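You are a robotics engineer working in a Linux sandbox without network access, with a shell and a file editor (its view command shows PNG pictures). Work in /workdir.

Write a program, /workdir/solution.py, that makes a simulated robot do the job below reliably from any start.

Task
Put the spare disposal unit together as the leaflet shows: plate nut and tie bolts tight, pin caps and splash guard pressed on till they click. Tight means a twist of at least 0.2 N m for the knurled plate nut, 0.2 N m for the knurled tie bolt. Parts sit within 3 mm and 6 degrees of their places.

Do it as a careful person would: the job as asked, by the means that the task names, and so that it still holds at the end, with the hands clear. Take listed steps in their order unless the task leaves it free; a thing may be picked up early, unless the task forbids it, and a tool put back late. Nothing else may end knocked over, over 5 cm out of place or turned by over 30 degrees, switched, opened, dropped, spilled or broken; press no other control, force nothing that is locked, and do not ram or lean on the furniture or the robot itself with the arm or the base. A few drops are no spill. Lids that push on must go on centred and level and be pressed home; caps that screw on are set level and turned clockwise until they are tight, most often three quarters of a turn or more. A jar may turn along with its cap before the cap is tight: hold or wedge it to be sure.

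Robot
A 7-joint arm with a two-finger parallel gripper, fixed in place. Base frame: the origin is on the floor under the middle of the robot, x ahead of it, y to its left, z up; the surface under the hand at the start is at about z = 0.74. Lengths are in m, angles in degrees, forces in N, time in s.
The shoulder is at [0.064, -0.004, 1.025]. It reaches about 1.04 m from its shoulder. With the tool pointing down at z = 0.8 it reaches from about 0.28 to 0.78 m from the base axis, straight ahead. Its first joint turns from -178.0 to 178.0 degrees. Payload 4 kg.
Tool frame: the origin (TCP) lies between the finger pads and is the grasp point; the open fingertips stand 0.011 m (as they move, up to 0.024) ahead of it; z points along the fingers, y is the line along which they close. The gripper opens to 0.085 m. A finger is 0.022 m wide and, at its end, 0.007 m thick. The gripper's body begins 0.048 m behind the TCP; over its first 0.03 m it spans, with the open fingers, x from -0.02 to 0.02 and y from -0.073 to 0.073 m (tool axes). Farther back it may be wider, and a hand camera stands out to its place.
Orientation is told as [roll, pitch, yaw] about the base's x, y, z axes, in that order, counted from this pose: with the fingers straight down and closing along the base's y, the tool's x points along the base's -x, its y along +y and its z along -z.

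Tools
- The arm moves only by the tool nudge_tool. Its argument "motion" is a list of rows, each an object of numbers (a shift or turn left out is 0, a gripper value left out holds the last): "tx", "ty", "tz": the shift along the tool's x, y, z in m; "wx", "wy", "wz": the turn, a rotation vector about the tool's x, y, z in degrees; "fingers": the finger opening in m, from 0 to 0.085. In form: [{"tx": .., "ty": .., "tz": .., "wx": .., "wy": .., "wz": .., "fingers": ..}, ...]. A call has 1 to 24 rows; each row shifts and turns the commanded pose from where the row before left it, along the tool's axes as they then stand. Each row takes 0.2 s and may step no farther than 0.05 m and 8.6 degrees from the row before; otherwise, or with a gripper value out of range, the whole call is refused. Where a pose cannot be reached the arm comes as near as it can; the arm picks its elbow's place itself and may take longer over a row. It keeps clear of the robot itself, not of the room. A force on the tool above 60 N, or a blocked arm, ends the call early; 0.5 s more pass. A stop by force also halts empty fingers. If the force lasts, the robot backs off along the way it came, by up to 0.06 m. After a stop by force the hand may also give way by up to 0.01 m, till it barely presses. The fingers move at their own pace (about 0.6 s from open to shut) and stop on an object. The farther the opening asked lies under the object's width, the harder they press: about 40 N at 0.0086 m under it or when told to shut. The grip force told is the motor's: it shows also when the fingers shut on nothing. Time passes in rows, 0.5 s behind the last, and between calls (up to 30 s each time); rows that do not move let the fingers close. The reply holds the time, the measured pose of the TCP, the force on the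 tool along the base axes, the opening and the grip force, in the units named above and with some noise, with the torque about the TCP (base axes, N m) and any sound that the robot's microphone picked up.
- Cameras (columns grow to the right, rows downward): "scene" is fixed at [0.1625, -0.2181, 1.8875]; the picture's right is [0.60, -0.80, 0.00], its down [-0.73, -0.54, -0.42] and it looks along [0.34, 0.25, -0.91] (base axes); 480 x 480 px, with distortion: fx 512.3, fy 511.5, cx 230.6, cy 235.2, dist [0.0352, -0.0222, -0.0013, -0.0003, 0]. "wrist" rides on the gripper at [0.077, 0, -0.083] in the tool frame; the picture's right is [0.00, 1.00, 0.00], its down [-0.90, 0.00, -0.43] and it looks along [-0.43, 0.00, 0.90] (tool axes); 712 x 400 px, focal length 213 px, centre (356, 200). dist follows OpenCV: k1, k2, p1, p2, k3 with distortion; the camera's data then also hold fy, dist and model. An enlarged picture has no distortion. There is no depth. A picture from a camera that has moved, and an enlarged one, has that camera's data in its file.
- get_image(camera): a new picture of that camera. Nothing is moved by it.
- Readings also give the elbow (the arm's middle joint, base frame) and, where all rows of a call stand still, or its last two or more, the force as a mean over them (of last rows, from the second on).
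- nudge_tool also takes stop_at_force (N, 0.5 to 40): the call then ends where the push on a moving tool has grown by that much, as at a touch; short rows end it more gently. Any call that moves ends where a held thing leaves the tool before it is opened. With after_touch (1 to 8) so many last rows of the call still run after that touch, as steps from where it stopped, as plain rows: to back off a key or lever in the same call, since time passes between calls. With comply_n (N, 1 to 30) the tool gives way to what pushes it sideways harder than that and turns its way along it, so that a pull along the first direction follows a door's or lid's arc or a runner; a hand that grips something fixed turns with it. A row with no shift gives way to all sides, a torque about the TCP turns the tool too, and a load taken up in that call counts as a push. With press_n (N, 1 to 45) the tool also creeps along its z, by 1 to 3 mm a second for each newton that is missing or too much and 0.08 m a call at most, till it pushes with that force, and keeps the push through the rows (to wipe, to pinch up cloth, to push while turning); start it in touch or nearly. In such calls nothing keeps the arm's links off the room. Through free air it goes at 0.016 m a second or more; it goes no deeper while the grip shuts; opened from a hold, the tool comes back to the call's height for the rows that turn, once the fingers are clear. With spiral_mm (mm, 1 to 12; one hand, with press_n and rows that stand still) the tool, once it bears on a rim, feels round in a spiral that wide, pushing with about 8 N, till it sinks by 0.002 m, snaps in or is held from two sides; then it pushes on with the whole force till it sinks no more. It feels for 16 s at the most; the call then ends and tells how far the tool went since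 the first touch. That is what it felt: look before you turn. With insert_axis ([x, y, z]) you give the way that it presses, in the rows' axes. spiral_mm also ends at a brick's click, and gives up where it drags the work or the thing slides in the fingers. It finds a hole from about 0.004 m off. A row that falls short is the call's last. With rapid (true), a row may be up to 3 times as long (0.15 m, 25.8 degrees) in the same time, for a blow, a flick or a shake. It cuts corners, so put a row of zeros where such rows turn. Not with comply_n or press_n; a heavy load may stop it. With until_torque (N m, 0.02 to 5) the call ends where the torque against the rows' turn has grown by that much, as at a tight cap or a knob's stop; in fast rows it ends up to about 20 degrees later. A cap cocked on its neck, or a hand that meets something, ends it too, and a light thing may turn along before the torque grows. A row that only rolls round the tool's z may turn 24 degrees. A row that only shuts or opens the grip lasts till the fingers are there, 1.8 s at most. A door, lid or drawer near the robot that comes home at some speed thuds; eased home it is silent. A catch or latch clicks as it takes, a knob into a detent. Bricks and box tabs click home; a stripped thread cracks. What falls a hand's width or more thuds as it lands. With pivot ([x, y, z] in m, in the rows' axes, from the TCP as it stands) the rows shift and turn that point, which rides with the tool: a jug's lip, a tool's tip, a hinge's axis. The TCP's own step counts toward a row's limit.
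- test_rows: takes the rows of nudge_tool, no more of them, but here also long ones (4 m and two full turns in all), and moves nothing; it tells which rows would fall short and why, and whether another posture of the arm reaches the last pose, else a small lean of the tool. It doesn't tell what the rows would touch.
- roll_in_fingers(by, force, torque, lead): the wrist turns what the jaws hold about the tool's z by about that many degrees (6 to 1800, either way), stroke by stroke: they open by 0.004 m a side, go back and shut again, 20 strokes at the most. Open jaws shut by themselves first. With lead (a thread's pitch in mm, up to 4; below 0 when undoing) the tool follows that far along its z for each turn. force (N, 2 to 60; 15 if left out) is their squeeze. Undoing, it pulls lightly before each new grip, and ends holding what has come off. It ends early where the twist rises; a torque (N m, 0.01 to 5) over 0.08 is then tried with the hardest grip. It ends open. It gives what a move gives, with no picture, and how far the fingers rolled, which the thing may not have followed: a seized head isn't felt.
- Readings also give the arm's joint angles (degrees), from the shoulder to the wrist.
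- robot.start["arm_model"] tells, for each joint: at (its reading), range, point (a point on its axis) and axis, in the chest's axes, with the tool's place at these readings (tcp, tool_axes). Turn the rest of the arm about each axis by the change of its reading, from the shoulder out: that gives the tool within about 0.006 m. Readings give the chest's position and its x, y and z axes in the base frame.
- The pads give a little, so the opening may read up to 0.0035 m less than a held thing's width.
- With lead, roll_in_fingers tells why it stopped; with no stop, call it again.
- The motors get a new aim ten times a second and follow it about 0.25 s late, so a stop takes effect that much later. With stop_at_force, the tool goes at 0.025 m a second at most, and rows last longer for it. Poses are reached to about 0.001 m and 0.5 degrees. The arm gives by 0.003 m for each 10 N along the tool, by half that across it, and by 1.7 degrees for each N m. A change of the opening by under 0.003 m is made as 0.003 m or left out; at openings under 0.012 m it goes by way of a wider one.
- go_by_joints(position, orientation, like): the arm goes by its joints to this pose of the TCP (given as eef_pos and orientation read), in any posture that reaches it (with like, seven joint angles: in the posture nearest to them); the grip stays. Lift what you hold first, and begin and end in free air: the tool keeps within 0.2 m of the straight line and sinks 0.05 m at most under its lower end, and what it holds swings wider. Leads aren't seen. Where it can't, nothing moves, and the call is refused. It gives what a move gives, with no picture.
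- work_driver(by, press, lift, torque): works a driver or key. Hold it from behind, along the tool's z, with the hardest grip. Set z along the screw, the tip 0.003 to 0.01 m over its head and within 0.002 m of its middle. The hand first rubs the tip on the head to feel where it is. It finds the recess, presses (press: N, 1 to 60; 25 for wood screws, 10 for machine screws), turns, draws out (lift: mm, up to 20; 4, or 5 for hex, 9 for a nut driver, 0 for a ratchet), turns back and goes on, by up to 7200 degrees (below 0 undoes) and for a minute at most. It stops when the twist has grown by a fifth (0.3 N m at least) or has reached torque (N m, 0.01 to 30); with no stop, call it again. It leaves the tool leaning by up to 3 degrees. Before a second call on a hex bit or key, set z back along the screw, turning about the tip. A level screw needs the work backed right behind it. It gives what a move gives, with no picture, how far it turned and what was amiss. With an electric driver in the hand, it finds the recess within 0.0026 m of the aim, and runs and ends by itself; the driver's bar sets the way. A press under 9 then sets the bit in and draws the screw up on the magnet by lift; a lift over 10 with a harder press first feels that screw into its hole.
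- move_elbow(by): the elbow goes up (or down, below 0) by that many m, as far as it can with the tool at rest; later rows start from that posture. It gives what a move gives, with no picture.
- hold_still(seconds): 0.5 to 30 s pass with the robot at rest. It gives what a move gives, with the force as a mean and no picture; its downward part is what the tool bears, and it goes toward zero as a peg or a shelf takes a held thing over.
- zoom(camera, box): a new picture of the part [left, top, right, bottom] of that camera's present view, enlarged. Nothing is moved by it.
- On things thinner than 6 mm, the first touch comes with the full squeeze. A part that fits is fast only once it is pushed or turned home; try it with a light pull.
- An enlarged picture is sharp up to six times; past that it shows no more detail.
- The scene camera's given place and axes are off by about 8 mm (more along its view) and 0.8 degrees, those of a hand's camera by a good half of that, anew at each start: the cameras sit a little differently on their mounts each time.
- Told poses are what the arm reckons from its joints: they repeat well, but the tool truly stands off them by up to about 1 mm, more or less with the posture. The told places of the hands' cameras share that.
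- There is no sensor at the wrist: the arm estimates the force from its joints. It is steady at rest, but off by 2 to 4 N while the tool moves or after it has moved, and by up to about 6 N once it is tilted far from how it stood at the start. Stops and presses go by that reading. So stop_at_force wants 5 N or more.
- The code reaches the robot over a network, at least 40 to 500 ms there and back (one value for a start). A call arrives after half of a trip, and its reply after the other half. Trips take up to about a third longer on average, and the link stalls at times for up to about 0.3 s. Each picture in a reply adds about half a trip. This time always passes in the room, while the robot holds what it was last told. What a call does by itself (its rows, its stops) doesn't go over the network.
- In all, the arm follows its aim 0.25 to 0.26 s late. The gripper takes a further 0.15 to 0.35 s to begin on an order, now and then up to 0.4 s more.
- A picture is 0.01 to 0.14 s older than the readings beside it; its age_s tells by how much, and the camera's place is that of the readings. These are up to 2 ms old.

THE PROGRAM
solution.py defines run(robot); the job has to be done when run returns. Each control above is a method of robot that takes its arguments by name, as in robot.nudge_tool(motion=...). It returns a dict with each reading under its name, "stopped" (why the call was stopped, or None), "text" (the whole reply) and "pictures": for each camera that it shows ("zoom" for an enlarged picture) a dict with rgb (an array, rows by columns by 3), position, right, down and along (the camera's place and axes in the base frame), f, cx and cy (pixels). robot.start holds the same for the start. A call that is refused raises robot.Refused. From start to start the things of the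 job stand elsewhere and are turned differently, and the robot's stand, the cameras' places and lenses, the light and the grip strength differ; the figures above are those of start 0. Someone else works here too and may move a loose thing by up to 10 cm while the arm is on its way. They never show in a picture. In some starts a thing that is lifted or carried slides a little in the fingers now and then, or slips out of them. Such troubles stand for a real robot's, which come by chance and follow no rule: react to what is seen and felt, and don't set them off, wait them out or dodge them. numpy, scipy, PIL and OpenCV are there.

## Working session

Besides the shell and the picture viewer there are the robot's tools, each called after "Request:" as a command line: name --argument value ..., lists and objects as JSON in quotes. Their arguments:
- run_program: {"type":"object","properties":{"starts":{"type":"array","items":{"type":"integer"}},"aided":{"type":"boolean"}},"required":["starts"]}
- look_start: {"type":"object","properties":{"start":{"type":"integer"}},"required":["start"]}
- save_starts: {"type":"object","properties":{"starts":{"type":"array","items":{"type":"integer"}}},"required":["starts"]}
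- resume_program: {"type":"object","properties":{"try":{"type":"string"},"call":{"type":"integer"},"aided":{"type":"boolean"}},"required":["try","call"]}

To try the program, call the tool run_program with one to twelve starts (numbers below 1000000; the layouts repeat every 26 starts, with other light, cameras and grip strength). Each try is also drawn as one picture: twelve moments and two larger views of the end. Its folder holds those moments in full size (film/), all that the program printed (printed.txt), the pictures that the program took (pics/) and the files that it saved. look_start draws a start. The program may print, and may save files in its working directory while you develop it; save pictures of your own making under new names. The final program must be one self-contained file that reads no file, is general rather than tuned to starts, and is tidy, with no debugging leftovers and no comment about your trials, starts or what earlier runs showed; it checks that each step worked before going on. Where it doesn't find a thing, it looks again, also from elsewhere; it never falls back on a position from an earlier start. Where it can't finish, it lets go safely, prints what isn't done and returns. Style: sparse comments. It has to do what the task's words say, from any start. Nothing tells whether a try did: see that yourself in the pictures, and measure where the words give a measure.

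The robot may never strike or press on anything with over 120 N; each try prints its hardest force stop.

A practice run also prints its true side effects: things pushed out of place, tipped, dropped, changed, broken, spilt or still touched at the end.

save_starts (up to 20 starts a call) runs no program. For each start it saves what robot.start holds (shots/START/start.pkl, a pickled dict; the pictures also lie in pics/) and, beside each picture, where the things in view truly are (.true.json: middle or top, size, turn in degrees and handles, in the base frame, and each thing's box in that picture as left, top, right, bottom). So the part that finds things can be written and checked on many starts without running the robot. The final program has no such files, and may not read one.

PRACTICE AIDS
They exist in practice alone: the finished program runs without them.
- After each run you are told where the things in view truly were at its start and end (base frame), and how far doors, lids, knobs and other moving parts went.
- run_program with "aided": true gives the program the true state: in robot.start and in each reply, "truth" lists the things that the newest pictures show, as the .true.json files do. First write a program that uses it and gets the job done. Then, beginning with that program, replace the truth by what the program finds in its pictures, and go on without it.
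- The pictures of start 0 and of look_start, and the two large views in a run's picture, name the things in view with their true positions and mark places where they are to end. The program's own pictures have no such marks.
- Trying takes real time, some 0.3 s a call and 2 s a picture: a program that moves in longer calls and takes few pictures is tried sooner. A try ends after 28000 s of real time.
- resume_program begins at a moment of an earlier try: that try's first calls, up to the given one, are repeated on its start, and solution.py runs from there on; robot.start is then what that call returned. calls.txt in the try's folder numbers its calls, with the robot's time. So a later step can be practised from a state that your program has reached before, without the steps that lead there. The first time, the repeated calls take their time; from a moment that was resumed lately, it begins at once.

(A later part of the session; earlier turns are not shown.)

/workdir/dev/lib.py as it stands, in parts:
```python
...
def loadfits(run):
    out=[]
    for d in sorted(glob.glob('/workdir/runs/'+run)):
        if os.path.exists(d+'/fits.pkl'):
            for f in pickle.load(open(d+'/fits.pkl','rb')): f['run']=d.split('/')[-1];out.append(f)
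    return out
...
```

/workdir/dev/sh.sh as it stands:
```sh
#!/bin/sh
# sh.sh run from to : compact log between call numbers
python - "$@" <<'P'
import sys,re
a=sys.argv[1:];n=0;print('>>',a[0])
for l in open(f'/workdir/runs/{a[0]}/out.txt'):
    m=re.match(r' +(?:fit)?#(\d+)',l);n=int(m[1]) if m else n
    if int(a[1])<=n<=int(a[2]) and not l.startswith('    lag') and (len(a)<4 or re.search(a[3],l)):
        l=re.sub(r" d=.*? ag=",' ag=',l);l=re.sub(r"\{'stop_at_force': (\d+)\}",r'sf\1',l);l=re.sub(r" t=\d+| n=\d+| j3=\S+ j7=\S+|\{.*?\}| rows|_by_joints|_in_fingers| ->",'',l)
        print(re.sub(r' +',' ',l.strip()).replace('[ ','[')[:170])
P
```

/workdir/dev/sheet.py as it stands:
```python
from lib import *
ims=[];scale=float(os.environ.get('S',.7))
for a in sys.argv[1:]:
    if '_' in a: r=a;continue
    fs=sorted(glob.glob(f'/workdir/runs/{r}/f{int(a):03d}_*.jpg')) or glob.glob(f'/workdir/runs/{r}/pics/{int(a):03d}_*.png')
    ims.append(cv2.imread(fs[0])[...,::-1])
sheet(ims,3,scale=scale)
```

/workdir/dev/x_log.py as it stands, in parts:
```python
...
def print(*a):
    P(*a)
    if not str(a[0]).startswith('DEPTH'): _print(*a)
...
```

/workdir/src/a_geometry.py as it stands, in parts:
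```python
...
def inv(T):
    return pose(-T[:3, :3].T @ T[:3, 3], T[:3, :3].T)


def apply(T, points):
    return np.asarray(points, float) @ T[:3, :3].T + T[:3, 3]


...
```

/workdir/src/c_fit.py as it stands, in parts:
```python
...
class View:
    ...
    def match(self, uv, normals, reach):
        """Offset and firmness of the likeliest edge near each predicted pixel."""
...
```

View /tmp/a.png

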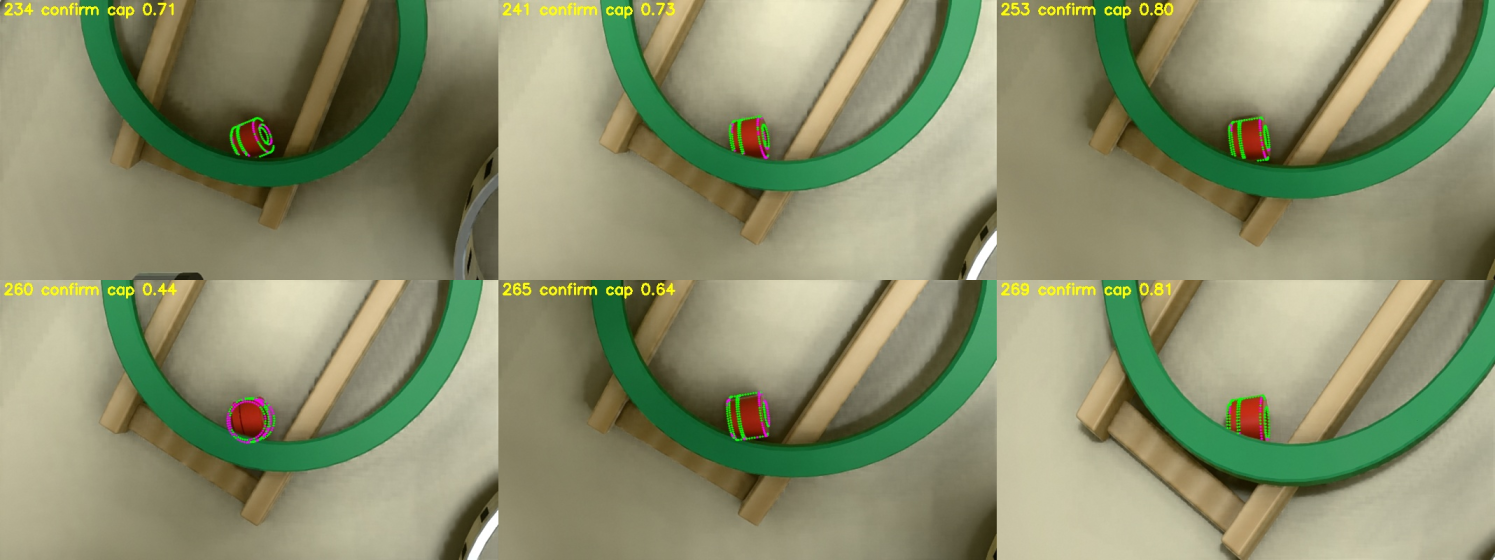

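```bash
cd /workdir; dev/sh.sh 037_start140 385 432 | cut -c1-200 | head -80; ls runs/037_start140 | grep state | tr '\n' ' '
```

```text
>> 037_start140
#385 1 sf8 [489.5 73.1 939.8] F[1.2, -0.6, 3.1] w=24.7/29
fit#386 check_grasp bolt [495.6 53. 851.33] tilt 0.7 yaw -62.9 ag=0.62
fit#386 check_grasp bolt [490.96 71.28 853.55] tilt 16.5 yaw -60.3 ag=0.68
fit#387 sight motor [575.54 49.66 740.11] tilt 0.0 yaw -90.3 ag=0.84
#388 2 [489.3 73.7 937.2] F[-0.6, -0.5, 4.0] w=24.7/29
#389 4 sf8 [490.8 71.1 931.3] F[0.6, 0.8, 5.3] w=24.7/29
#390 1 f=33.0 [490.8 71.2 931.4] F[-0.3, -3.0, 0.1] w=32.7/0
#391 4 [490. 68.8 963.3] F[-0.3, -5.0, 0.3] w=32.7/0
fit#392 inspect bolt [496.86 50.67 835.56] tilt 0.4 yaw -62.7 ag=0.55
fit#392 inspect bolt [498.92 46.5 836.95] tilt 4.4 yaw -62.6 ag=0.52
truth []
== screw_in bolt (call 392, real 1270)
#393 4 f=35.0 [490.5 68.5 1039.7] F[-1.1, -3.8, 0.1] w=36.1/0
#394 go [518.3 26.8 1000.3] F[-1.3, -3.1, 1.5] w=36.1/0
#395 go [615.1 -20.6 1039.3] F[-0.1, -0.6, -0.2] w=36.1/0
#396 4 [614.5 -20.9 959. ] F[-0.3, -0.9, 1.4] w=36.1/0
#397 4 sf8 [614.4 -20.5 941.1] F[-0.6, -0.9, 0.2] w=36.1/0
#398 roll [614. -19.6 939.2] F[0.2, -1.0, -0.2] w=37.6/0 fingers rolled: 910.0| strokes: 6
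#399 roll [615.1 -19.4 937.7] F[-0.1, -0.4, 0.0] w=37.6/0 fingers rolled: 720.0| strokes: 5
#400 roll [614.5 -19. 936.6] F[-0.1, -0.9, 0.7] w=37.6/0 fingers rolled: 518.0| strokes: 4
#401 1 f=37.0 [614.5 -19. 936.5] F[-0.1, -1.0, 0.7] w=37.6/0
#402 4 [614.7 -19. 972.1] F[-0.6, -1.5, 0.2] w=37.6/0
fit#403 inspect bolt [614.33 -20.33 834.75] tilt 0.3 yaw -90.3 ag=0.58
fit#403 inspect bolt [616.61 -20.11 835.87] tilt 1.7 yaw -90.3 ag=0.49
truth []
== screw_in bolt (call 403, real 1511)
#404 2 f=35.0 [614.8 -19. 1000.3] F[0.0, 0.0, -0.5] w=35.0/0
#405 go [615.2 118.1 1000. ] F[0.4, -0.9, -0.4] w=35.0/0
#406 3 [615.6 118. 959.7] F[-0.4, -0.1, -0.3] w=35.0/0
#407 4 sf8 [615.4 117.8 941.4] F[0.7, -0.5, 0.0] w=35.0/0
#408 roll [616. 118.9 940.9] F[-0.4, -0.4, 0.5] w=37.6/0 fingers rolled: 910.0| strokes: 6
#409 1 sf8 [615.6 119.2 938.4] F[0.3, -0.1, 0.8] w=37.6/0
#410 roll [615.4 119.4 937.5] F[0.9, -1.1, 1.2] w=37.6/0 fingers rolled: 720.0| strokes: 5
#411 roll [614.8 120.2 935.9] F[0.4, -0.9, 0.0] w=37.6/0 fingers rolled: 518.0| strokes: 4
#412 1 f=37.0 [614.9 120.2 935.9] F[0.3, -0.8, -0.1] w=37.6/0
#413 4 [615.8 119.7 971.1] F[-0.3, -1.5, -0.7] w=37.6/0
fit#414 inspect bolt [614.77 118.35 836.22] tilt 0.1 yaw -90.3 ag=0.59
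fit#414 inspect bolt [626.48 126.4 845.84] tilt 13.9 yaw -89.6 ag=0.36
truth []
== screw_in bolt (call 414, real 1770)
#415 2 f=35.0 [615.5 120.1 994.1] F[0.1, -1.6, -0.5] w=35.0/0
#416 go [557.6 73.2 989. ] F[0.7, -1.1, 0.9] w=35.0/0
#417 go [495.2 49.8 993.3] F[0.7, -0.7, -0.8] w=35.0/0
#418 3 [495.4 49.8 953.2] F[0.4, -0.9, 0.8] w=35.0/0
#419 1 f=37.0 [495.3 49.8 953.2] F[0.3, -0.9, 0.8] w=37.6/0
#420 4 [494.6 49.9 989.1] F[-0.2, -0.4, -0.6] w=37.6/0
fit#421 inspect bolt [495.61 51.2 835.61] tilt 0.1 yaw -90.3 ag=0.17
fit#421 inspect bolt [479.79 50.71 838.31] tilt 14.0 yaw -90.3 ag=0.18
TROUBLE in screw_in it is not seen in its place
== recover (call 421, real 1780)
#422 1 f=45.6 [494.5 49.9 988.8] F[-0.3, -0.3, -0.6] w=45.6/0
#423 4 [494.7 49.9 1028.9] F[0.0, -1.2, -0.2] w=45.6/0
#424 2 f=85.0 [494.7 49.9 1028.8] F[0.0, -1.3, 0.0] w=85.1/0
#425 go [559.3 48.2 987. ] F[0.3, -0.9, -0.1] w=85.1/0
#426 2 [559.3 48.1 987.5] F[0.4, -0.9, -0.1] w=85.1/0
#428 go [559.6 48.1 1002.4] F[-1.0, -2.2, -0.1] w=85.1/0
#429 2 [559.5 48.1 1002.3] F[-1.1, -2.3, 0.0] w=85.1/0
#431 go [559.8 47.4 987.6] F[-0.5, -0.6, 0.2] w=85.1/0
#432 2 [559.7 47.7 987.7] F[-0.4, -0.7, 0.0] w=85.1/0
state107.pkl state117.pkl state138.pkl state180.pkl state201.pkl state224.pkl state247.pkl state268.pkl state290.pkl state318.pkl state347.pkl state35.pkl state392.pkl state403.pkl state414.pkl state57.pkl state77.pkl state832.pkl state842.pkl state851.pkl state860.pkl state870.pkl state879.pkl state899.pkl state97.pkl 
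```

```bash
cd /workdir; dev/sh.sh 037_start140 347 386 'fit|plan|STOP|==' | cut -c1-200 | head -50; cd dev;  PYTHONPATH=.:$PYTHONPATH python sheet.py 037_start140 377 384 386 387 392 421
```

```text
>> 037_start140
fit#347 inspect bolt [615.83 118.77 841.83] tilt 0.5 yaw -77.0 ag=0.79
fit#347 inspect bolt [618.35 109.24 845.24] tilt 9.7 yaw -77.0 ag=0.46
== install bolt (call 347, real 1181)
plan bolt [416.82 -345.17 742.6 ] tilt 82.6 yaw 136.1 pick lean 27 q=[-59. 37. 0. 135. -120. 21. 128.] place lean 60 q=[42. 44. 0. 97. 50. 83. 35.] 0.1s
fit#353 confirm bolt [415.92 -345.49 742.52] tilt 82.6 yaw 135.5 ag=0.55
fit#363 check_grasp bolt [491.49 48.75 949.01] tilt 1.0 yaw -62.3 ag=0.50
fit#363 check_grasp bolt [492.51 51.47 949.05] tilt 5.6 yaw -62.3 ag=0.50
fit#365 check_grasp bolt [493.22 49.35 924.76] tilt 0.8 yaw -63.6 ag=0.58
fit#365 check_grasp bolt [491.97 54.52 924.15] tilt 0.6 yaw -63.5 ag=0.58
fit#366 sight hopper [575.65 49.57 851.43] tilt 0.2 yaw -90.8 ag=0.60
#368 6 sf8 [492.6 70.8 995.7] F[-1.0, -5.1, 1.6] w=25.1/30 stopped in row 6 (force) STOP
#369 4 sf13 [493.1 70.7 995.2] F[-0.1, -5.2, 3.2] w=25.1/29 stopped in row 4 (force) STOP
fit#372 check_grasp bolt [496.82 50.53 924.76] tilt 0.1 yaw -63.2 ag=0.57
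fit#372 check_grasp bolt [496.23 52.04 924.69] tilt 0.3 yaw -63.3 ag=0.61
fit#373 sight hopper [575.69 49.7 851.21] tilt 0.2 yaw -90.8 ag=0.59
#375 6 sf8 [490.8 70.9 995.1] F[0.4, -3.9, 2.6] w=25.1/29 stopped in row 5 (force) STOP
#376 4 sf13 [491.9 70.4 994.6] F[-0.1, -4.7, 3.9] w=25.1/29 stopped in row 4 (force) STOP
fit#379 check_grasp bolt [494.5 51.15 924.94] tilt 1.3 yaw -64.4 ag=0.62
fit#379 check_grasp bolt [490.81 64.8 924.74] tilt 10.1 yaw -63.8 ag=0.76
fit#380 sight hopper [575.66 49.83 850.54] tilt 0.2 yaw -90.8 ag=0.51
fit#384 check_grasp bolt [497.11 53.48 854.86] tilt 1.2 yaw -63.1 ag=0.58
fit#384 check_grasp bolt [490.32 79.19 856.01] tilt 17.8 yaw -61.5 ag=0.60
fit#386 check_grasp bolt [495.6 53. 851.33] tilt 0.7 yaw -62.9 ag=0.62
fit#386 check_grasp bolt [490.96 71.28 853.55] tilt 16.5 yaw -60.3 ag=0.68
```

View /tmp/a.png

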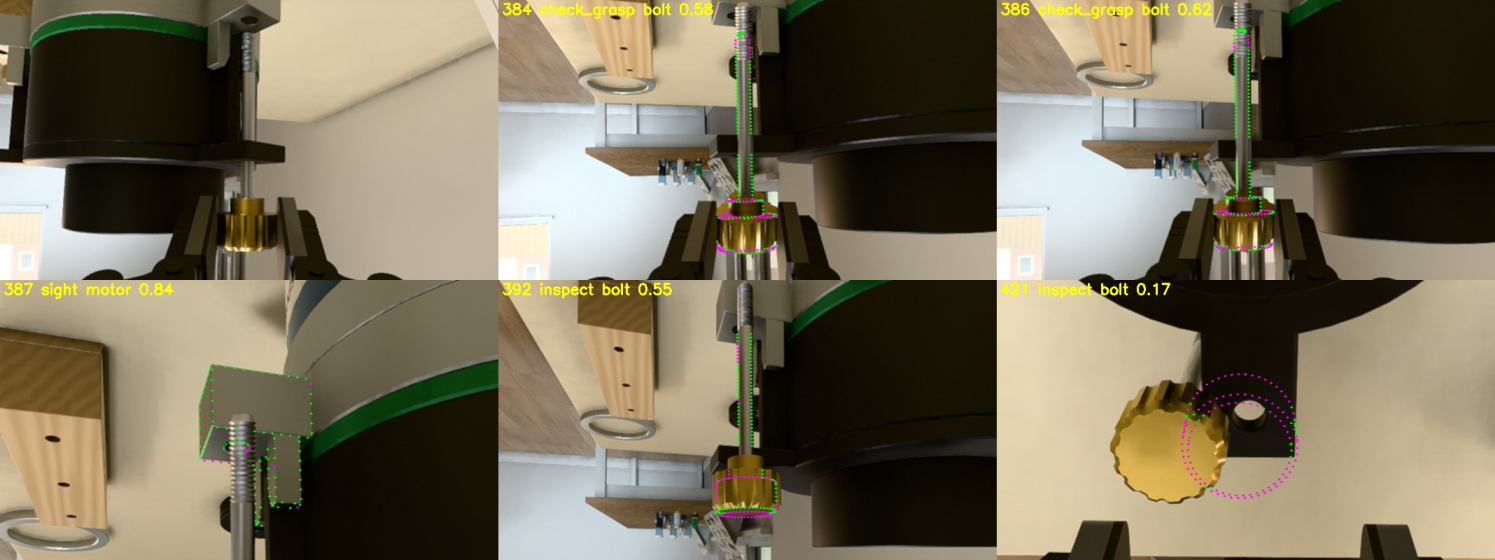

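```bash
cd /workdir; cat > dev/t_boltstat.py <<'E'
import glob,re,sys
for f in sorted(glob.glob('/workdir/runs/'+sys.argv[1]+'/out.txt')):
    out=[];cur=None
    for l in open(f):
        m=re.match(r' plan bolt .* pick lean (\d+).*place lean (\d+)',l)
        if m: cur=[m[2],''];out.append(cur)
        elif l.startswith(' plan'): cur=None
        m=re.match(r' fit#\d+ sight (\w)',l)
        if m and cur: cur[1]+=m[1]
    print(f.split('/')[-2],*[a+':'+b for a,b in out if b])
E
python dev/t_boltstat.py '03[567]*'; dev/sh.sh 037_start140 560 835 'plan|TROUBLE in install|== (search|regrasp|draw)|sure' | cut -c1-160 | uniq | head -70
```

```text
035_start103 60:hm 60:hhhm 10:hhmmmmmm
035_start115 50:hmm 60:hm 50:hm
035_start116
035_start117 60:hm 50:hm 60:hm
035_start118 60:hm 50:hm 60:hm
035_start119 50:hm 50:hmm 60:b 0:hmmmmm
035_start120 50:hm 60:hm 50:hm
035_start121 50:hm 60:hm 60:hm
035_start122 60:hm 60:hhhhm 60:hm
035_start123 40:hm 60:hmmmm 60:hm
035_start124 60:hm 50:b 0:hmmmmmmm 60:b 0:hm
035_start125 60:hm 50:b 0:hhhmmmmmmmm 60:h 60:hm
036_start126 50:hm 50:hm 60:hm
036_start127 60:hm 50:hm 60:hm
037_start128 50:hm 50:hm 50:hm
037_start130 60:hm 60:hm 60:hm
037_start131 50:hm 50:hm 50:hm
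037_start132 60:hm 50:hm 60:hm
037_start133 60:hm 60:b 0:hmmm 60:hm
037_start134
037_start135 50:hm 50:hm 60:hm
037_start136 60:hm 60:hm 60:hm
037_start137 50:hm 50:hm 60:hm
037_start138 50:hm 40:hm 50:hm
037_start139 60:hm 50:hm 60:hm
037_start140 50:hm 60:hm 60:hhhm 0:hmmmmmmmm 50:b 0:hhhm
>> 037_start140
sure 0.38
sure 0.33
plan bolt None 0.2s
== regrasp bolt (call 565, real 2667)
sure 0.90
plan bolt [472.44 135.83 952.81] tilt 115.4 yaw 82.8 pick lean 56 q=[-17. 46. 0. 83. -41. 92. 138.] place lean 60 q=[-67. 53. 0. 131. -85. 60. 4.] 0.0s
sure 0.40
TROUBLE in install it lies otherwise than it seemed
plan bolt [575.57 92.85 912.03] tilt 86.2 yaw -161.6 pick lean 26 q=[5. 12. 0. 124. -18. 20. 29.] place lean 60 q=[45. 38. 0. 112. 62. 71. 31.] 0.1s
sure 0.20
TROUBLE in install it is not where it was
== search bolt (call 609, real 2734)
sure 0.31
sure 0.28
sure 0.34
sure 0.19
sure 0.16
sure 0.21
sure 0.35
sure 0.41
sure 0.39
sure 0.32
sure 0.40
sure 0.32
sure 0.16
sure 0.20
sure 0.31
sure 0.42
sure 0.31
sure 0.22
sure 0.42
sure 0.43
plan bolt [492.47 62.17 836.49] tilt 3.2 yaw -0.0 pick lean 3 q=[11. 25. 0. 96. 3. 60. -117.] place lean 0 q=[6. 23. 0. 97. -0. 59. -112.] 0.4s
sure 0.60
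TROUBLE in install it does not go into its place
plan bolt [542.39 261.83 742.59] tilt 82.6 yaw -120.0 pick lean 23 q=[13. 40. 0. 118. -69. 18. 113.] place lean 60 q=[42. 44. 0. 97. 51. 82. 34.] 0.1s
sure -0.13
TROUBLE in install it is not where it was
== search bolt (call 745, real 3236)
sure 0.74
plan bolt None 0.3s
== regrasp bolt (call 751, real 3249)
sure 0.89
plan bolt [567.2 269.97 742.61] tilt 82.6 yaw -31.9 pick lean 33 q=[12. 79. 0. 26. -22. 100. 137.] place lean 50 q=[16. 46. 0. 119. 63. 56. 18.] 0.0s
sure 0.87
plan bolt [430.5 -150.5 746.07] tilt 0.0 yaw -89.3 pick lean 0 q=[-22. 28. 0. 112. -0. 40. 38.] place lean 0 q=[7. 23. 0. 97. -0. 59. 38.] 0.4s
sure 0.56
```

```bash
cd /workdir; cat > dev/t_bolt2.py <<'E'
import glob,re,sys
for run in sys.argv[1:]:
    on=False;print('>>',run)
    for l in open(f'/workdir/runs/{run}/out.txt'):
        m=re.match(r' plan (\w+) .* place lean (\d+)',l)
        if m: on=m[1]=='bolt' and int(m[2])<=10
        if l.startswith('== '): on=False
        if not on: continue
        if m:=re.match(r' fit#(\d+) (\w+) (\w+) \[(.*?)\] tilt (\S+).* r=(\[.*?\]) ag=(\S+)',l):
            if m[2]!='check_grasp' or last!=m[1]: print(m[1],m[2][:5],m[3],re.sub(' +',' ',m[4]),'t',m[5],m[7],end=' | ')
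            last=m[1]
        if m:=re.match(r"   #(\d+) .*stop_at_force': (\d+)} -> \[(.*?)\] F(\[.*?\])",l): print('sf'+m[2],re.sub(' +',' ',m[3]),m[4],'STOP'*('STOP' in l),end=' | ')
        if m:=re.match(r'    lag lower \[(.*?)\]',l):
            if float(m[1].split()[2])>0.8 or 1: print('lag',m[1].split()[2])
E
python dev/t_bolt2.py 037_start133 037_start140 | cut -c1-260
```

```text
>> 037_start133
297 confi bolt  539.89 -120.86 742.59 t 82.6 0.77 | sf8  610.9 -160.3 767.5 [-2.6, -0.4, 0.2]  | 368 confi bolt  510.15 -211.64 745.57 t 4.1 0.55 | sf8  514.3 -205.6 845.2 [-0.8, 0.6, 0.7]  | 376 check bolt 664.17 69.22 948.91 t 0.6 0.73 | sf8  666.2 69. 1023.
378 check bolt 665.8 68.74 924.51 t 0.3 0.73 | 379 sight hopper 625.95 -0.47 850.59 t 0.1 0.73 | sf8 666.5 67.9 995.  [-1.9, 0.1, -0.5]  | lag -0.62
sf8 666.3 68.5 953.2 [-1.7, 0.6, -0.3]  | lag 0.28
383 check bolt 666.22 67.85 854.6  t 0.4 0.65 | sf8 665.9 69.4 950.9 [-2.5, 0.3, -0.3]  | lag 0.91
385 check bolt 668.66 67.97 852.03 t 2.3 0.58 | 386 sight motor 625.85 -0.18 739.73 t 0.0 0.88 | sf8 666.9 68.3 943.9 [-4.9, 1.1, 5.4]  | lag 3.71
sf8 667. 68.2 950.1 [-2.4, 0.7, -2.5]  | lag 0.51
391 check bolt 667.07 68. 850.96 t 0.7 0.57 | 392 sight motor 625.91 -0.18 739.61 t 0.0 0.89 | sf8 666.9 69. 944.  [-1.5, -1.5, 4.6]  | lag 4.04
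sf8 667.2 68.6 951.9 [1.3, -1.0, -1.8]  | lag 2.54
397 check bolt 662.84 71.55 852.81 t 3.0 0.63 | 398 sight motor 625.99 -0. 739.6  t 0.0 0.85 | sf8 666. 69. 941. [-5.0, -0.5, 2.8]  | lag 1.1
403 inspe bolt 665.19 69.53 841.7  t 0.5 0.66 | 403 inspe bolt 668.22 67.7 837.89 t 3.6 0.52 | >> 037_start140
653 confi bolt 492.1 62.16 836.23 t 2.9 0.55 | sf8 492.9 66. 935.2 [-1.2, -2.2, 0.3]  | 661 check bolt 496.43 47.88 947.67 t 1.2 0.70 | sf8  494.8 47.5 1024.3 [0.4, -2.5, -1.3]  | lag -0.64
663 check bolt 495.11 48.23 923.6  t 0.0 0.67 | 664 sight hopper 575.15 48.39 850.52 t 0.2 0.61 | sf8 495.1 47.7 997.3 [0.0, -2.3, -0.4]  | lag 0.31
sf8 494.1 48.2 955.4 [-0.5, -2.0, -0.2]  | lag 1.11
668 check bolt 493.99 47.39 854.98 t 0.8 0.55 | sf8 494.6 47.1 952.1 [0.1, -1.9, -0.8]  | lag 1.02
670 check bolt 494.59 45.73 851.78 t 1.5 0.55 | 671 sight motor 575.04 49.52 740.39 t 0.0 0.80 | sf8 493.8 48. 945.2 [-0.2, -3.4, 4.5]  | lag 3.3
sf8 494.9 47.5 951.  [-0.2, -4.3, 0.0]  | lag -0.3
676 check bolt 497. 47.51 851.36 t 1.5 0.59 | 677 sight motor 574.9 49.57 740.46 t 0.0 0.80 | sf8 495.4 47.8 945.3 [1.0, -4.3, 1.5] STOP | sf13 495.3 47.8 945.3 [0.1, -4.5, 6.8]  | lag 3.58
sf8 495. 47.7 952.  [0.4, -4.8, -0.4]  | lag 0.88
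683 check bolt 497.58 46.97 851.98 t 2.0 0.49 | 684 sight motor 574.99 49.62 740.5  t 0.0 0.83 | sf8 495.9 47.4 945.4 [1.4, -4.7, 5.3]  | lag 3.55
sf8 495.9 47.1 953.8 [4.2, -4.0, 1.8]  | lag 2.55
689 check bolt 497.75 47.01 853.89 t 1.9 0.47 | 690 sight motor 574.95 49.5 740.51 t 0.0 0.78 | sf8 496.7 47.3 945.2 [4.0, -7.8, 7.0]  | lag 3.3
sf8 497. 48.8 952.2 [8.0, -4.7, -4.0]  | lag 0.9
695 check bolt 493.65 49.85 852.34 t 1.8 0.47 | 696 sight motor 574.99 49.46 740.51 t 0.0 0.78 | sf8 495.2 48.5 945.3 [1.9, -2.3, 7.1]  | lag 3.2
sf8 495.3 47.1 952.2 [2.6, -0.8, -1.0]  | lag 0.7
701 check bolt 490.9 48.5 851.7 t 2.6 0.58 | 702 sight motor 574.96 49.3 740.37 t 0.0 0.83 | sf8 493.3 46.2 944.3 [1.4, 0.3, 2.6]  | lag 2.17
sf8 493.3 45.8 952.7 [3.5, -0.2, 0.2]  | lag 1.17
707 check bolt 492.64 47.72 852.22 t 0.7 0.58 | 708 sight motor 574.9 49.61 740.52 t 0.0 0.83 | sf8 493.1 44.9 945.  [-1.1, 2.2, 6.8]  | lag 2.62
sf8 493. 44.6 952.6 [-0.8, 1.5, -1.7]  | lag 0.82
713 check bolt 495.89 46.42 852.36 t 1.6 0.49 | 714 sight motor 574.93 49.39 740.48 t 0.0 0.82 | sf8 495.6 46.5 946.6 [0.1, 2.3, -0.5]  | lag 2.19
784 confi bolt  430.65 -150.48 746.4  t 3.4 0.51 | sf8  429.3 -156.2 845.3 [-0.7, -1.5, 0.5]  | 793 check bolt 495.89 52.24 947.91 t 2.3 0.58 | sf8  495.8 50. 1024.5 [-0.6, -2.2, -0.7]  | lag 0.11
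795 check bolt 493.61 48.6 924.51 t 1.1 0.66 | 796 sight hopper 574.67 48.86 850.74 t 0.2 0.73 | sf8  495.3 50.3 1004.8 [-1.1, -2.1, 0.9] STOP | sf13  495.3 50.5 1004.7 [-0.3, -2.6, -0.4] STOP | lag 7.99
sf8  494.5 49.8 1024.5 [0.3, -2.3, 0.0]  | lag -0.21
802 check bolt 492.55 47.58 924.49 t 1.6 0.67 | 803 sight hopper 574.71 49. 850.61 t 0.2 0.76 | sf8  495.2 50.1 1004.9 [-0.6, -2.5, 0.9] STOP | sf13  495.3 50.5 1004.9 [-0.3, -2.3, 0.4] STOP | lag 8.08
sf8  494.9 49.6 1024.3 [-0.7, -2.5, -1.3]  | lag -0.52
809 check bolt 492.04 46.55 924.6  t 3.0 0.69 | 810 sight hopper 574.72 49.28 850.5  t 0.2 0.72 | sf8 495.1 49.8 996.6 [0.1, -1.7, -0.2]  | lag 0.07
sf8 495.1 49.4 954.4 [0.3, -2.3, -0.1]  | lag 0.57
814 check bolt 495.76 49.46 855.  t 0.1 0.53 | sf8 494.6 48.6 950.9 [0.1, 0.0, -0.8]  | lag 0.31
816 check bolt 495.66 49.4 851.64 t 0.1 0.53 | 817 sight motor 574.97 49.48 739.86 t 0.0 0.69 | sf8 493.8 48.8 941.9 [-3.2, 1.1, 0.9]  | lag 1.04
822 inspe bolt 494.72 49.48 842.16 t 0.2 0.59 | 822 inspe bolt 493.08 49.95 842.95 t 1.6 0.54 | sf8 495. 48.6 942.1 [-0.3, -1.6, 0.4]  | 832 inspe bolt 494.61 48.88 835.44 t 0.1 0.47 | 832 inspe bolt 506.86 59.87 846.54 t 16.0 0.37 | 
```

```bash
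cd /workdir/dev;  PYTHONPATH=.:$PYTHONPATH python sheet.py 037_start133 378 383 385 386 391 397; cp /tmp/a.png /tmp/b.png; PYTHONPATH=.:$PYTHONPATH python sheet.py 037_start140 663 670 671 795 802 809
```

```text
(no output)
```

View /tmp/b.png

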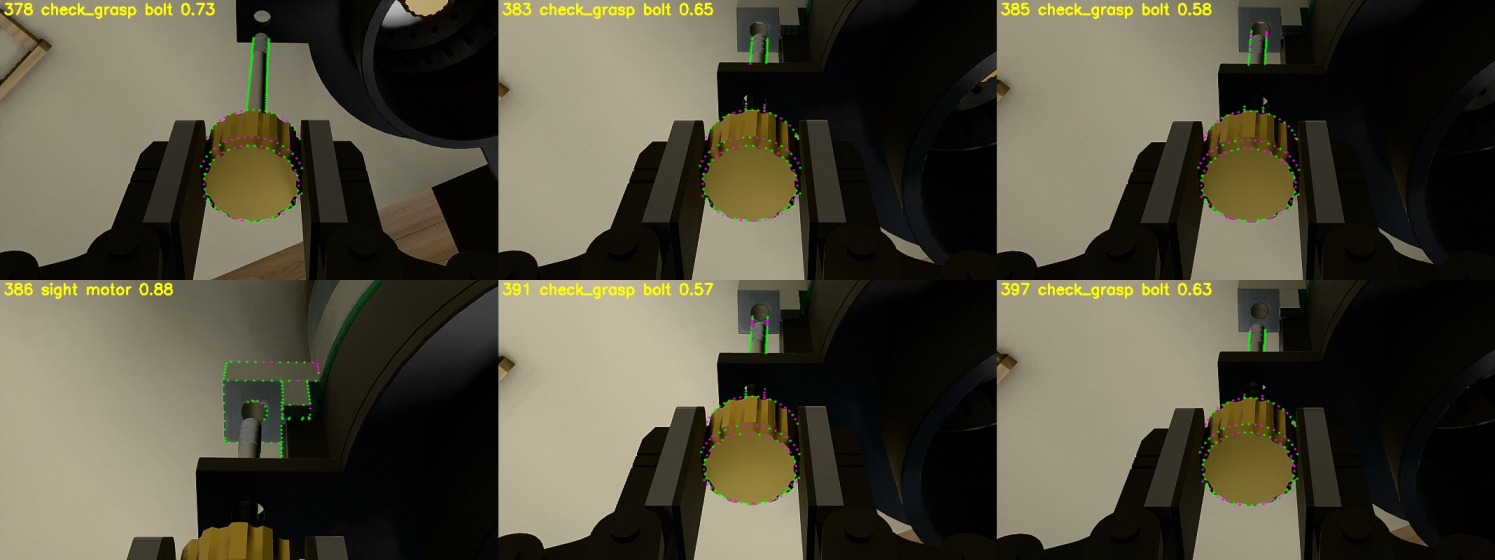

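View /tmp/a.png

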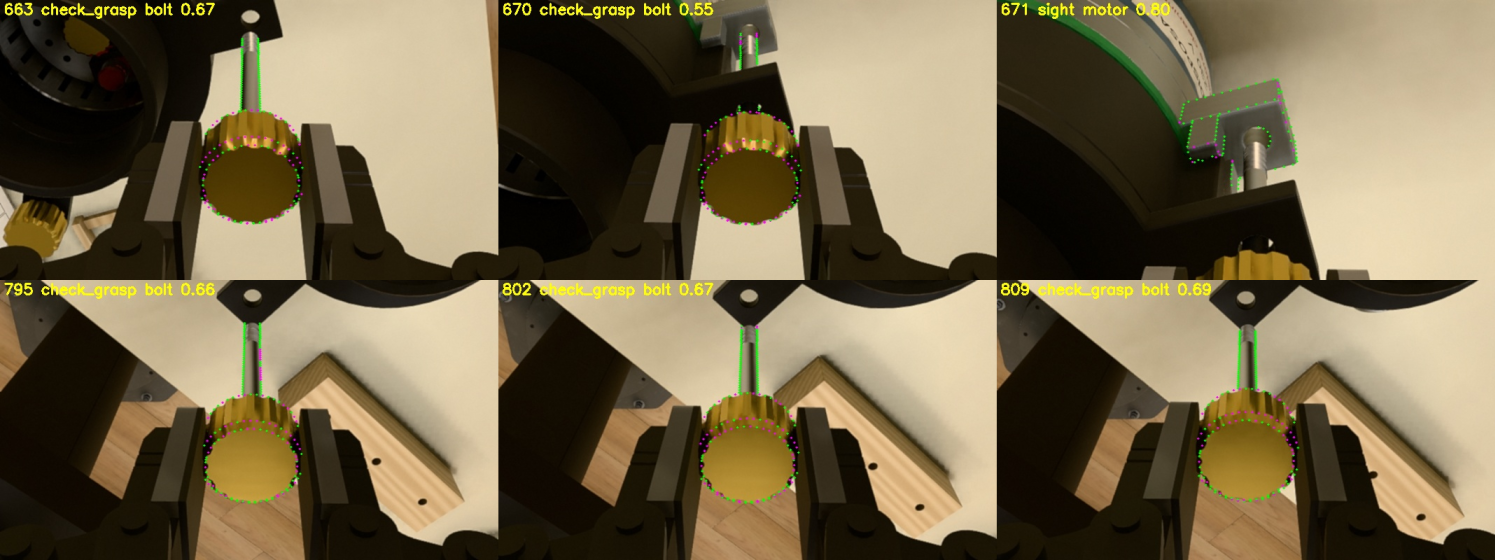

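```bash
cd /workdir/dev; cat > t_bolt3.py <<'E'
from lib import *
import re
for d in sorted(glob.glob('/workdir/runs/'+sys.argv[1])):
    run=d.split('/')[-1];F=loadfits(run);byn={f['n']:f for f in F}
    L=open(d+'/out.txt').read().split('\n');on=False;rows=[]
    for l in L:
        m=re.match(r' plan (\w+) .* place lean (\d+)',l)
        if m:
            on=m[1]=='bolt' and int(sys.argv[2])<=int(m[2])<=int(sys.argv[3])
            if on: print('\n>>',run,'lean',m[2],end='\n  ')
        if l.startswith('== '): on=False
        if not on: continue
        if m:=re.match(r' fit#(\d+) (\w+) (\w+) \[(.*?)\] tilt (\S+).* ag=(\S+)',l):
            n=int(m[1]);f=byn[n]
            if m[2]=='check_grasp':
                p=apply(inv(f['tool']),np.array(m[4].split(),float))
                print(('' if n==last else f'#{n}')+'(%.1f %.1f %.1f|%s)'%(*p,m[6][1:]),end=' ')
            if m[2]=='sight': print(m[3][0].upper(),end=' ')
            last=n
        if m:=re.match(r'    lag lower \[(.*?)\]',l): lag=m[1].split()[2]; print('L%.1f'%float(lag),end=' ')
        if l.startswith('    lag move'): print(end='\n  ') if 0 else 0
E
PYTHONPATH=.:$PYTHONPATH python t_bolt3.py '03[57]*' 0 20
```

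```text
>> 035_start103 lean 10
  #455(-9.7 -0.7 98.2|.58) (-10.4 -1.0 98.6|.52) L0.3 #457(-1.0 -0.5 99.0|.46) (-1.0 -0.5 99.0|.47) H L4.8 L-0.6 #464(6.7 -0.2 98.9|.34) (-12.7 -0.8 96.9|.60) H L-0.9 L-0.7 #469(-11.9 -2.6 96.7|.52) (-11.7 -2.6 96.5|.50) L-0.6 #471(-11.5 -0.1 96.5|.47) (-11.6 -0.6 95.6|.52) M L3.9 L-0.6 #478(-11.4 -0.2 95.9|.48) (-27.2 1.1 84.7|.42) M L4.8 L0.1 #485(-11.8 -0.5 95.8|.52) (-26.7 1.3 84.3|.44) M L4.2 L0.5 #492(-11.7 -0.9 95.9|.48) (-28.1 1.2 85.9|.48) M L4.4 L0.5 #498(-13.0 0.6 95.4|.56) (-12.9 1.0 95.6|.53) M L4.6 L-0.6 #505(-14.3 0.2 94.9|.57) (-10.6 0.6 96.1|.54) M L1.6 
>> 035_start115 lean 17
  
>> 035_start115 lean 3
  
>> 035_start117 lean 7
  
>> 035_start118 lean 3
  
>> 035_start119 lean 0
  #370(-0.9 -0.6 99.9|.66) (-0.9 -0.6 100.4|.64) L0.1 #372(-0.8 -0.6 99.8|.68) (-1.1 -0.6 101.1|.63) H L-0.5 L1.1 #377(-0.6 -0.6 99.8|.54) (2.6 -0.7 100.2|.51) L1.1 #379(-1.4 -2.4 100.2|.51) (3.0 -2.0 99.9|.50) M L3.7 L0.1 #385(-1.8 -2.1 100.2|.51) (1.9 -0.4 99.6|.51) M L3.8 L0.1 #391(-2.0 -3.9 100.4|.50) (3.3 0.5 99.3|.51) M L3.3 L0.2 #398(-1.6 -4.4 100.4|.50) (-1.6 -3.9 99.5|.50) M L3.3 L-0.3 #404(-2.1 -2.5 100.2|.53) (2.4 -1.3 99.2|.55) M L0.6 
>> 035_start120 lean 7
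  
>> 035_start122 lean 7
  
>> 035_start124 lean 0
  #427(1.2 0.2 99.3|.69) (2.8 0.1 98.2|.67) L0.1 #429(1.1 0.1 98.7|.70) (2.4 0.1 97.9|.67) H L-0.4 L1.5 #434(1.7 0.2 98.4|.52) (2.2 0.2 98.0|.54) L1.1 #436(2.2 0.1 98.2|.56) (3.5 0.1 97.5|.57) M L4.5 L-0.6 #442(2.1 0.1 98.1|.59) (2.2 0.1 98.1|.60) M L4.8 L-0.6 #448(1.8 0.1 98.1|.57) (1.8 0.1 98.2|.56) M L4.6 L0.0 #454(2.2 0.1 98.2|.59) (2.1 0.1 98.2|.58) M L4.5 L-0.2 #460(2.8 0.1 98.0|.54) (2.1 0.1 98.1|.52) M L4.9 L0.2 #466(2.4 0.1 98.0|.52) (2.3 0.1 98.0|.53) M L4.8 L1.8 #472(2.5 0.1 98.0|.55) (2.4 0.1 98.1|.55) M L1.9 
>> 035_start124 lean 0
  #521(-1.3 -0.3 99.5|.62) (-1.2 -0.3 99.4|.62) L0.1 #523(-0.9 -0.4 99.1|.65) (0.2 -0.4 98.3|.70) H L-0.3 L1.2 #528(-0.6 -0.3 99.2|.50) (-0.4 -0.4 97.9|.54) L1.1 #530(-0.5 -0.7 99.1|.52) (-0.8 -0.7 98.8|.52) M L0.7 
>> 035_start125 lean 0
  #526(2.3 0.2 98.9|.69) (2.6 0.2 98.4|.67) L-0.4 #528(3.1 0.3 98.2|.70) (3.2 0.3 98.0|.66) H L9.8 L-0.3 #535(1.0 0.1 98.0|.68) (1.0 0.1 97.9|.68) H L9.9 L-0.4 #542(-0.5 0.0 97.9|.70) (0.9 0.1 98.2|.69) H L-0.3 L0.8 #547(-0.2 0.1 98.1|.59) (-0.3 0.1 98.3|.60) L0.6 #549(-0.1 0.0 98.1|.59) (-0.2 0.0 98.2|.59) M L2.3 L-0.3 #555(0.8 0.4 98.2|.62) (2.7 0.4 99.8|.58) M L5.2 L-0.9 #562(0.6 0.4 98.2|.57) (0.5 0.4 98.3|.58) M L2.2 L-0.2 #568(2.6 0.1 98.2|.65) (4.3 0.2 99.0|.59) M L5.2 L0.4 #575(2.8 0.1 98.3|.62) (2.0 0.1 99.2|.64) M L5.1 L-0.2 #582(3.3 0.2 98.2|.56) (3.0 0.2 99.4|.60) M L5.4 L0.2 #589(2.8 0.1 98.2|.58) (3.4 0.1 99.3|.57) M L2.3 L0.1 #595(4.1 -0.1 98.3|.61) (6.1 0.0 99.1|.66) M L2.0 
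>> 035_start125 lean 3
  
>> 035_start125 lean 0
  
>> 035_start125 lean 0
  
>> 037_start132 lean 3
  
>> 037_start132 lean 3
  
>> 037_start133 lean 3
  
>> 037_start133 lean 0
  #376(-1.0 0.4 99.3|.73) (-0.5 0.4 99.0|.74) L-1.0 #378(-0.6 0.4 99.0|.73) (-0.4 0.4 98.9|.73) H L-0.6 L0.3 #383(-0.2 0.5 99.0|.65) (2.8 0.6 98.5|.66) L0.9 #385(3.2 0.7 98.8|.58) (3.3 0.7 98.8|.57) M L3.7 L0.5 #391(4.3 0.6 98.7|.57) (-0.0 0.4 98.8|.65) M L4.0 L2.5 #397(-0.3 0.3 98.7|.63) (-0.1 0.3 98.7|.63) M L1.1 
>> 037_start135 lean 3
  
>> 037_start136 lean 17
  
>> 037_start136 lean 7
  
>> 037_start137 lean 17
  
>> 037_start138 lean 3
  
>> 037_start139 lean 15
  
>> 037_start140 lean 0
  #661(-0.1 -1.7 100.4|.70) (-1.8 -1.8 102.6|.66) L-0.6 #663(-0.3 -1.6 100.5|.67) (-0.5 -1.7 101.4|.68) H L0.3 L1.1 #668(1.2 -1.8 100.1|.55) (4.4 -3.8 99.6|.53) L1.0 #670(3.3 -1.8 99.8|.55) (4.3 -1.8 99.9|.56) M L3.3 L-0.3 #676(3.6 -3.7 99.5|.59) (6.1 -1.6 99.1|.52) M L3.6 L0.9 #683(4.8 -6.4 99.4|.49) (7.0 -6.4 99.2|.48) M L3.5 L2.5 #689(5.7 -8.5 99.3|.47) (4.4 -8.5 100.4|.51) M L3.3 L0.9 #695(6.2 -5.6 99.7|.47) (10.0 -5.9 99.3|.44) M L3.2 L0.7 #701(7.4 -2.1 99.9|.58) (10.3 -7.5 98.6|.39) M L2.2 L1.2 #707(8.1 -2.2 99.9|.58) (5.3 -2.2 101.8|.66) M L2.6 L0.8 #713(7.5 -5.4 99.7|.49) (2.2 -1.8 102.3|.61) M L2.2 
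>> 037_start140 lean 0
  #793(3.1 -1.2 99.8|.58) (-4.5 -1.7 101.6|.65) L0.1 #795(2.0 -1.3 100.0|.66) (-0.1 -1.3 101.1|.63) H L8.0 L-0.2 #802(-0.3 -1.1 100.2|.67) (-2.3 -1.2 100.6|.69) H L8.1 L-0.5 #809(-4.5 -1.2 99.9|.69) (-5.1 -1.2 100.1|.69) H L0.1 L0.6 #814(-4.0 -1.2 99.6|.53) (-0.8 -1.0 99.9|.47) L0.3 #816(-3.9 -1.3 99.3|.53) (-4.4 -1.3 99.6|.52) M L1.0 
```

```bash
cd /workdir/dev; PYTHONPATH=.:$PYTHONPATH python t_bolt3.py '03[567]*' 30 70 | grep -E "H" | sed -E 's/\) \([^)]*\)/)/g; s/ L-?[01]\.[0-9]//g; s/\|\.[0-9]+//g; s/#[0-9]+//g' | cut -c1-250
```

```text
  (68.7 -0.0 64.1) (68.8 0.0 63.9) H (68.7 0.2 64.1) (68.7 0.2 64.1) M 
  (69.2 0.6 63.5) (69.0 4.0 63.0) H L7.5 (69.2 4.4 62.8) H L7.8 (73.3 4.5 56.3) H (73.7 4.6 55.4) (73.7 4.5 55.4) M 
  (60.7 -3.7 77.3) (60.2 -3.9 77.7) H (60.2 -4.0 77.8) (60.3 -4.0 77.8) M L3.6 (57.0 -3.9 81.1) M 
  (68.9 -0.4 63.4) (68.9 -0.4 63.5) H (69.6 -0.2 62.5) (69.5 -0.2 62.5) M 
  (59.9 -1.0 75.4) (60.0 -1.0 75.3) H (59.9 -1.0 75.5) (59.4 -1.1 76.0) M 
  (68.5 0.7 57.4) (67.8 0.6 58.3) H (67.3 0.5 58.9) (67.6 0.7 58.5) M 
  (60.5 0.5 68.6) (59.9 0.5 69.2) H (60.4 2.2 68.7) (60.0 0.7 69.2) M 
  (69.1 0.1 62.9) (69.0 0.1 62.9) H (69.0 0.1 63.0) (69.1 0.2 63.0) M 
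  (69.2 -1.8 57.6) (69.1 -1.8 57.8) H (69.1 -1.8 57.8) (69.1 -1.7 57.7) M 
  (59.5 -0.4 70.1) (59.4 -0.4 70.2) H (59.4 0.2 70.2) (59.3 0.4 70.3) M 
  (69.0 2.4 57.3) (68.9 2.5 57.4) H (68.9 2.5 57.4) (69.0 2.4 57.4) M 
  (60.4 -0.2 69.8) (60.3 -0.2 69.9) H (60.4 -0.2 69.8) (60.6 -0.3 69.6) M 
  (60.9 -0.7 76.7) (60.8 -0.7 76.8) H (60.7 -0.6 77.0) (60.2 -0.7 77.6) M L3.3 (57.8 -1.4 80.3) M 
  (61.2 0.3 69.2) (60.3 0.3 70.0) H (60.3 0.2 70.1) (60.3 0.2 70.1) M 
  (68.8 0.4 57.5) (68.8 0.5 57.5) H (68.7 0.6 57.5) (68.8 0.6 57.5) M 
  (60.8 0.1 69.7) (60.8 0.1 69.7) H (60.9 0.2 69.7) (61.0 0.2 69.6) M 
  (60.6 -0.7 76.1) (60.5 -0.7 76.3) H (60.6 -0.7 76.2) (60.6 -0.7 76.1) M 
  (67.6 0.1 58.3) (67.6 0.1 58.4) H (67.5 0.3 58.4) (67.6 0.2 58.4) M 
  (68.3 0.2 58.2) (68.3 0.2 58.1) H (68.3 0.3 58.1) (68.4 0.2 57.9) M 
  (68.3 1.2 62.7) (68.2 1.2 62.8) H (68.2 1.1 62.8) (68.2 0.9 62.9) M 
  (69.0 -1.8 64.3) (68.6 -1.4 64.9) H L7.7 (72.3 -2.2 59.1) H L7.8 (72.2 -2.0 59.6) H L7.6 (72.9 -4.4 58.1) H (73.9 -5.8 56.3) L-2.1 (73.9 -5.7 56.2) M 
  (68.3 0.3 61.7) (68.7 0.3 61.3) H (69.5 0.2 60.0) (69.5 0.3 60.0) M 
  (49.7 0.6 79.9) (49.8 0.5 79.8) H (49.3 0.7 80.2) (49.5 0.6 80.1) M 
  (68.5 3.8 63.7) (68.5 4.0 63.6) H (68.6 4.1 63.5) (66.5 4.0 66.3) M L4.1 (66.0 3.8 67.0) M L4.1 (66.5 3.7 66.4) M L4.0 (66.9 3.5 66.1) M 
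  (68.4 -0.8 62.4) (67.6 -0.7 63.6) H (67.5 -1.3 63.9) (67.5 -1.0 63.9) M 
  (68.4 -0.3 56.5) (68.6 -0.0 56.2) H (68.8 -1.3 56.0) (69.0 -0.6 55.8) M 
  (68.5 -0.2 62.5) (68.6 -0.2 62.4) H (68.5 -0.3 62.5) (68.5 -0.3 62.5) M 
  (67.5 -0.5 57.8) L5.2 (67.6 -0.5 57.5) H L11.1 
  (68.1 -0.2 62.6) (68.1 -0.2 62.6) H (68.0 -0.3 62.6) (67.3 -0.4 63.7) M 
  (60.4 0.4 69.5) (60.3 0.4 69.5) H (60.3 0.3 69.6) (59.7 0.4 70.2) M 
  (60.0 -0.0 69.8) (60.0 0.0 69.8) H (59.8 0.1 70.1) (59.9 0.0 70.0) M 
  (68.9 -0.0 57.1) (68.8 -0.0 57.2) H (68.9 0.1 57.0) (68.8 0.1 57.2) M 
  (68.2 -0.1 57.3) (68.2 -0.1 57.2) H (68.2 -0.2 57.1) (67.5 -0.3 58.2) M 
  (60.4 0.1 76.9) (56.1 0.3 80.9) H (56.2 0.7 80.8) (56.1 0.2 80.8) M 
  (68.7 0.8 57.6) (68.7 0.8 57.6) H (68.7 0.9 57.7) (68.1 0.8 58.4) M 
  (60.0 -0.4 69.5) (60.4 -0.2 69.1) H (60.3 -0.3 69.3) (60.5 -0.3 69.1) M 
  (60.8 -0.2 69.8) (60.8 -0.2 69.8) H (60.9 -0.1 69.7) (60.9 -0.1 69.8) M 
  (59.7 0.1 69.6) (59.8 0.2 69.6) H (59.8 0.2 69.6) (60.0 0.1 69.3) M 
  (68.5 -0.3 62.5) (67.6 -0.3 63.7) H (67.5 -0.3 63.9) (67.6 -0.4 63.9) M 
  (69.4 -0.3 57.7) (69.4 -0.3 57.8) H (69.4 -0.3 57.8) (68.5 -0.3 59.1) M 
  (68.9 -0.3 62.8) (68.9 -0.3 62.8) H (69.0 -0.2 62.7) (68.2 -0.2 63.9) M 
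  (60.3 0.6 70.4) (60.4 0.5 70.4) H (60.2 0.4 70.5) (59.7 0.6 71.1) M 
  (58.0 -1.6 79.6) (58.0 -1.6 79.6) H (58.0 -1.5 79.6) (57.3 -1.5 80.4) M 
  (60.4 1.0 70.4) (63.7 0.8 66.8) H L-2.0 (63.7 0.8 66.8) (63.9 0.8 66.5) M 
  (68.7 -0.1 56.4) (68.7 -0.2 56.4) H (69.5 -0.3 55.3) (69.5 -0.3 55.3) M 
  (60.6 0.1 68.7) (60.7 0.1 68.7) H (60.6 0.3 68.8) (59.9 0.2 69.5) M 
  (69.0 -0.1 57.2) (69.0 -0.1 57.1) H (68.3 -0.1 58.2) (68.3 -0.2 58.1) M 
  (68.1 -1.3 64.1) (68.0 -1.3 64.3) H (68.6 -1.3 63.3) (68.7 -1.3 63.3) M 
  (69.2 -0.2 57.5) (69.2 -0.2 57.5) H (69.2 -0.2 57.5) (69.2 -0.2 57.5) M 
  (59.2 0.1 69.4) (59.5 0.2 68.9) H (59.4 0.2 69.0) (59.5 0.2 69.0) M 
  (59.8 0.9 69.9) (59.8 0.9 69.9) H (59.5 1.0 70.3) (59.6 1.0 70.2) M 
  (67.4 0.2 57.5) (67.4 0.2 57.4) H (67.5 0.1 57.4) (66.6 0.1 58.6) M 
  (68.3 -2.1 57.5) (68.3 -2.1 57.5) H (68.3 -2.0 57.5) (68.3 -2.0 57.6) M 
  (68.8 -1.0 63.1) (68.7 -1.0 63.1) H (68.8 -0.9 63.1) (68.7 -0.9 63.2) M 
  (68.7 0.1 58.1) (68.7 0.1 58.2) H (68.8 0.1 58.1) (68.8 0.1 58.0) M 
  (60.9 -0.6 75.5) (60.9 -0.6 75.5) H (61.1 -0.6 75.3) (60.5 -0.6 75.9) M 
  (60.1 0.2 69.8) (60.1 0.2 69.8) H (60.2 0.3 69.7) (60.3 0.3 69.6) M 
  (67.8 -0.2 63.4) (67.7 -0.2 63.5) H (67.7 -0.0 63.5) (67.8 -0.1 63.4) M 
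  (58.3 -0.0 72.3) (57.8 0.0 72.9) H (58.1 -0.6 72.5) (57.8 -0.6 72.9) M 
  (43.4 -0.0 87.4) (43.3 0.0 87.8) H (42.6 0.2 88.5) (42.5 0.3 88.7) M 
  (60.4 1.0 76.0) (60.5 1.0 76.1) H (60.5 1.1 76.2) (60.0 1.0 76.7) M 
  (68.6 -0.4 58.3) (68.5 -0.1 58.4) H (68.6 -1.3 58.2) (68.6 -0.7 58.3) M 
  (59.4 1.3 70.3) (58.9 1.2 70.8) H (58.9 1.8 70.9) (58.8 2.0 70.9) M 
  (68.8 2.4 57.9) (68.8 2.4 57.9) H (68.8 2.3 57.8) (67.6 2.3 59.6) M 
  (61.2 -1.5 76.3) (60.6 -1.4 77.0) H (60.8 -1.3 77.0) (60.9 -1.2 76.9) M 
  (68.3 -0.1 57.6) (67.8 -0.4 58.4) H (68.1 0.1 57.9) (67.9 0.1 58.2) M 
  (68.2 -3.3 63.0) (68.0 -4.7 63.2) H L7.2 (67.8 -3.9 62.9) H L7.3 (67.9 -4.7 61.8) H (67.0 -2.6 61.4) (67.6 -1.8 60.8) M 
```

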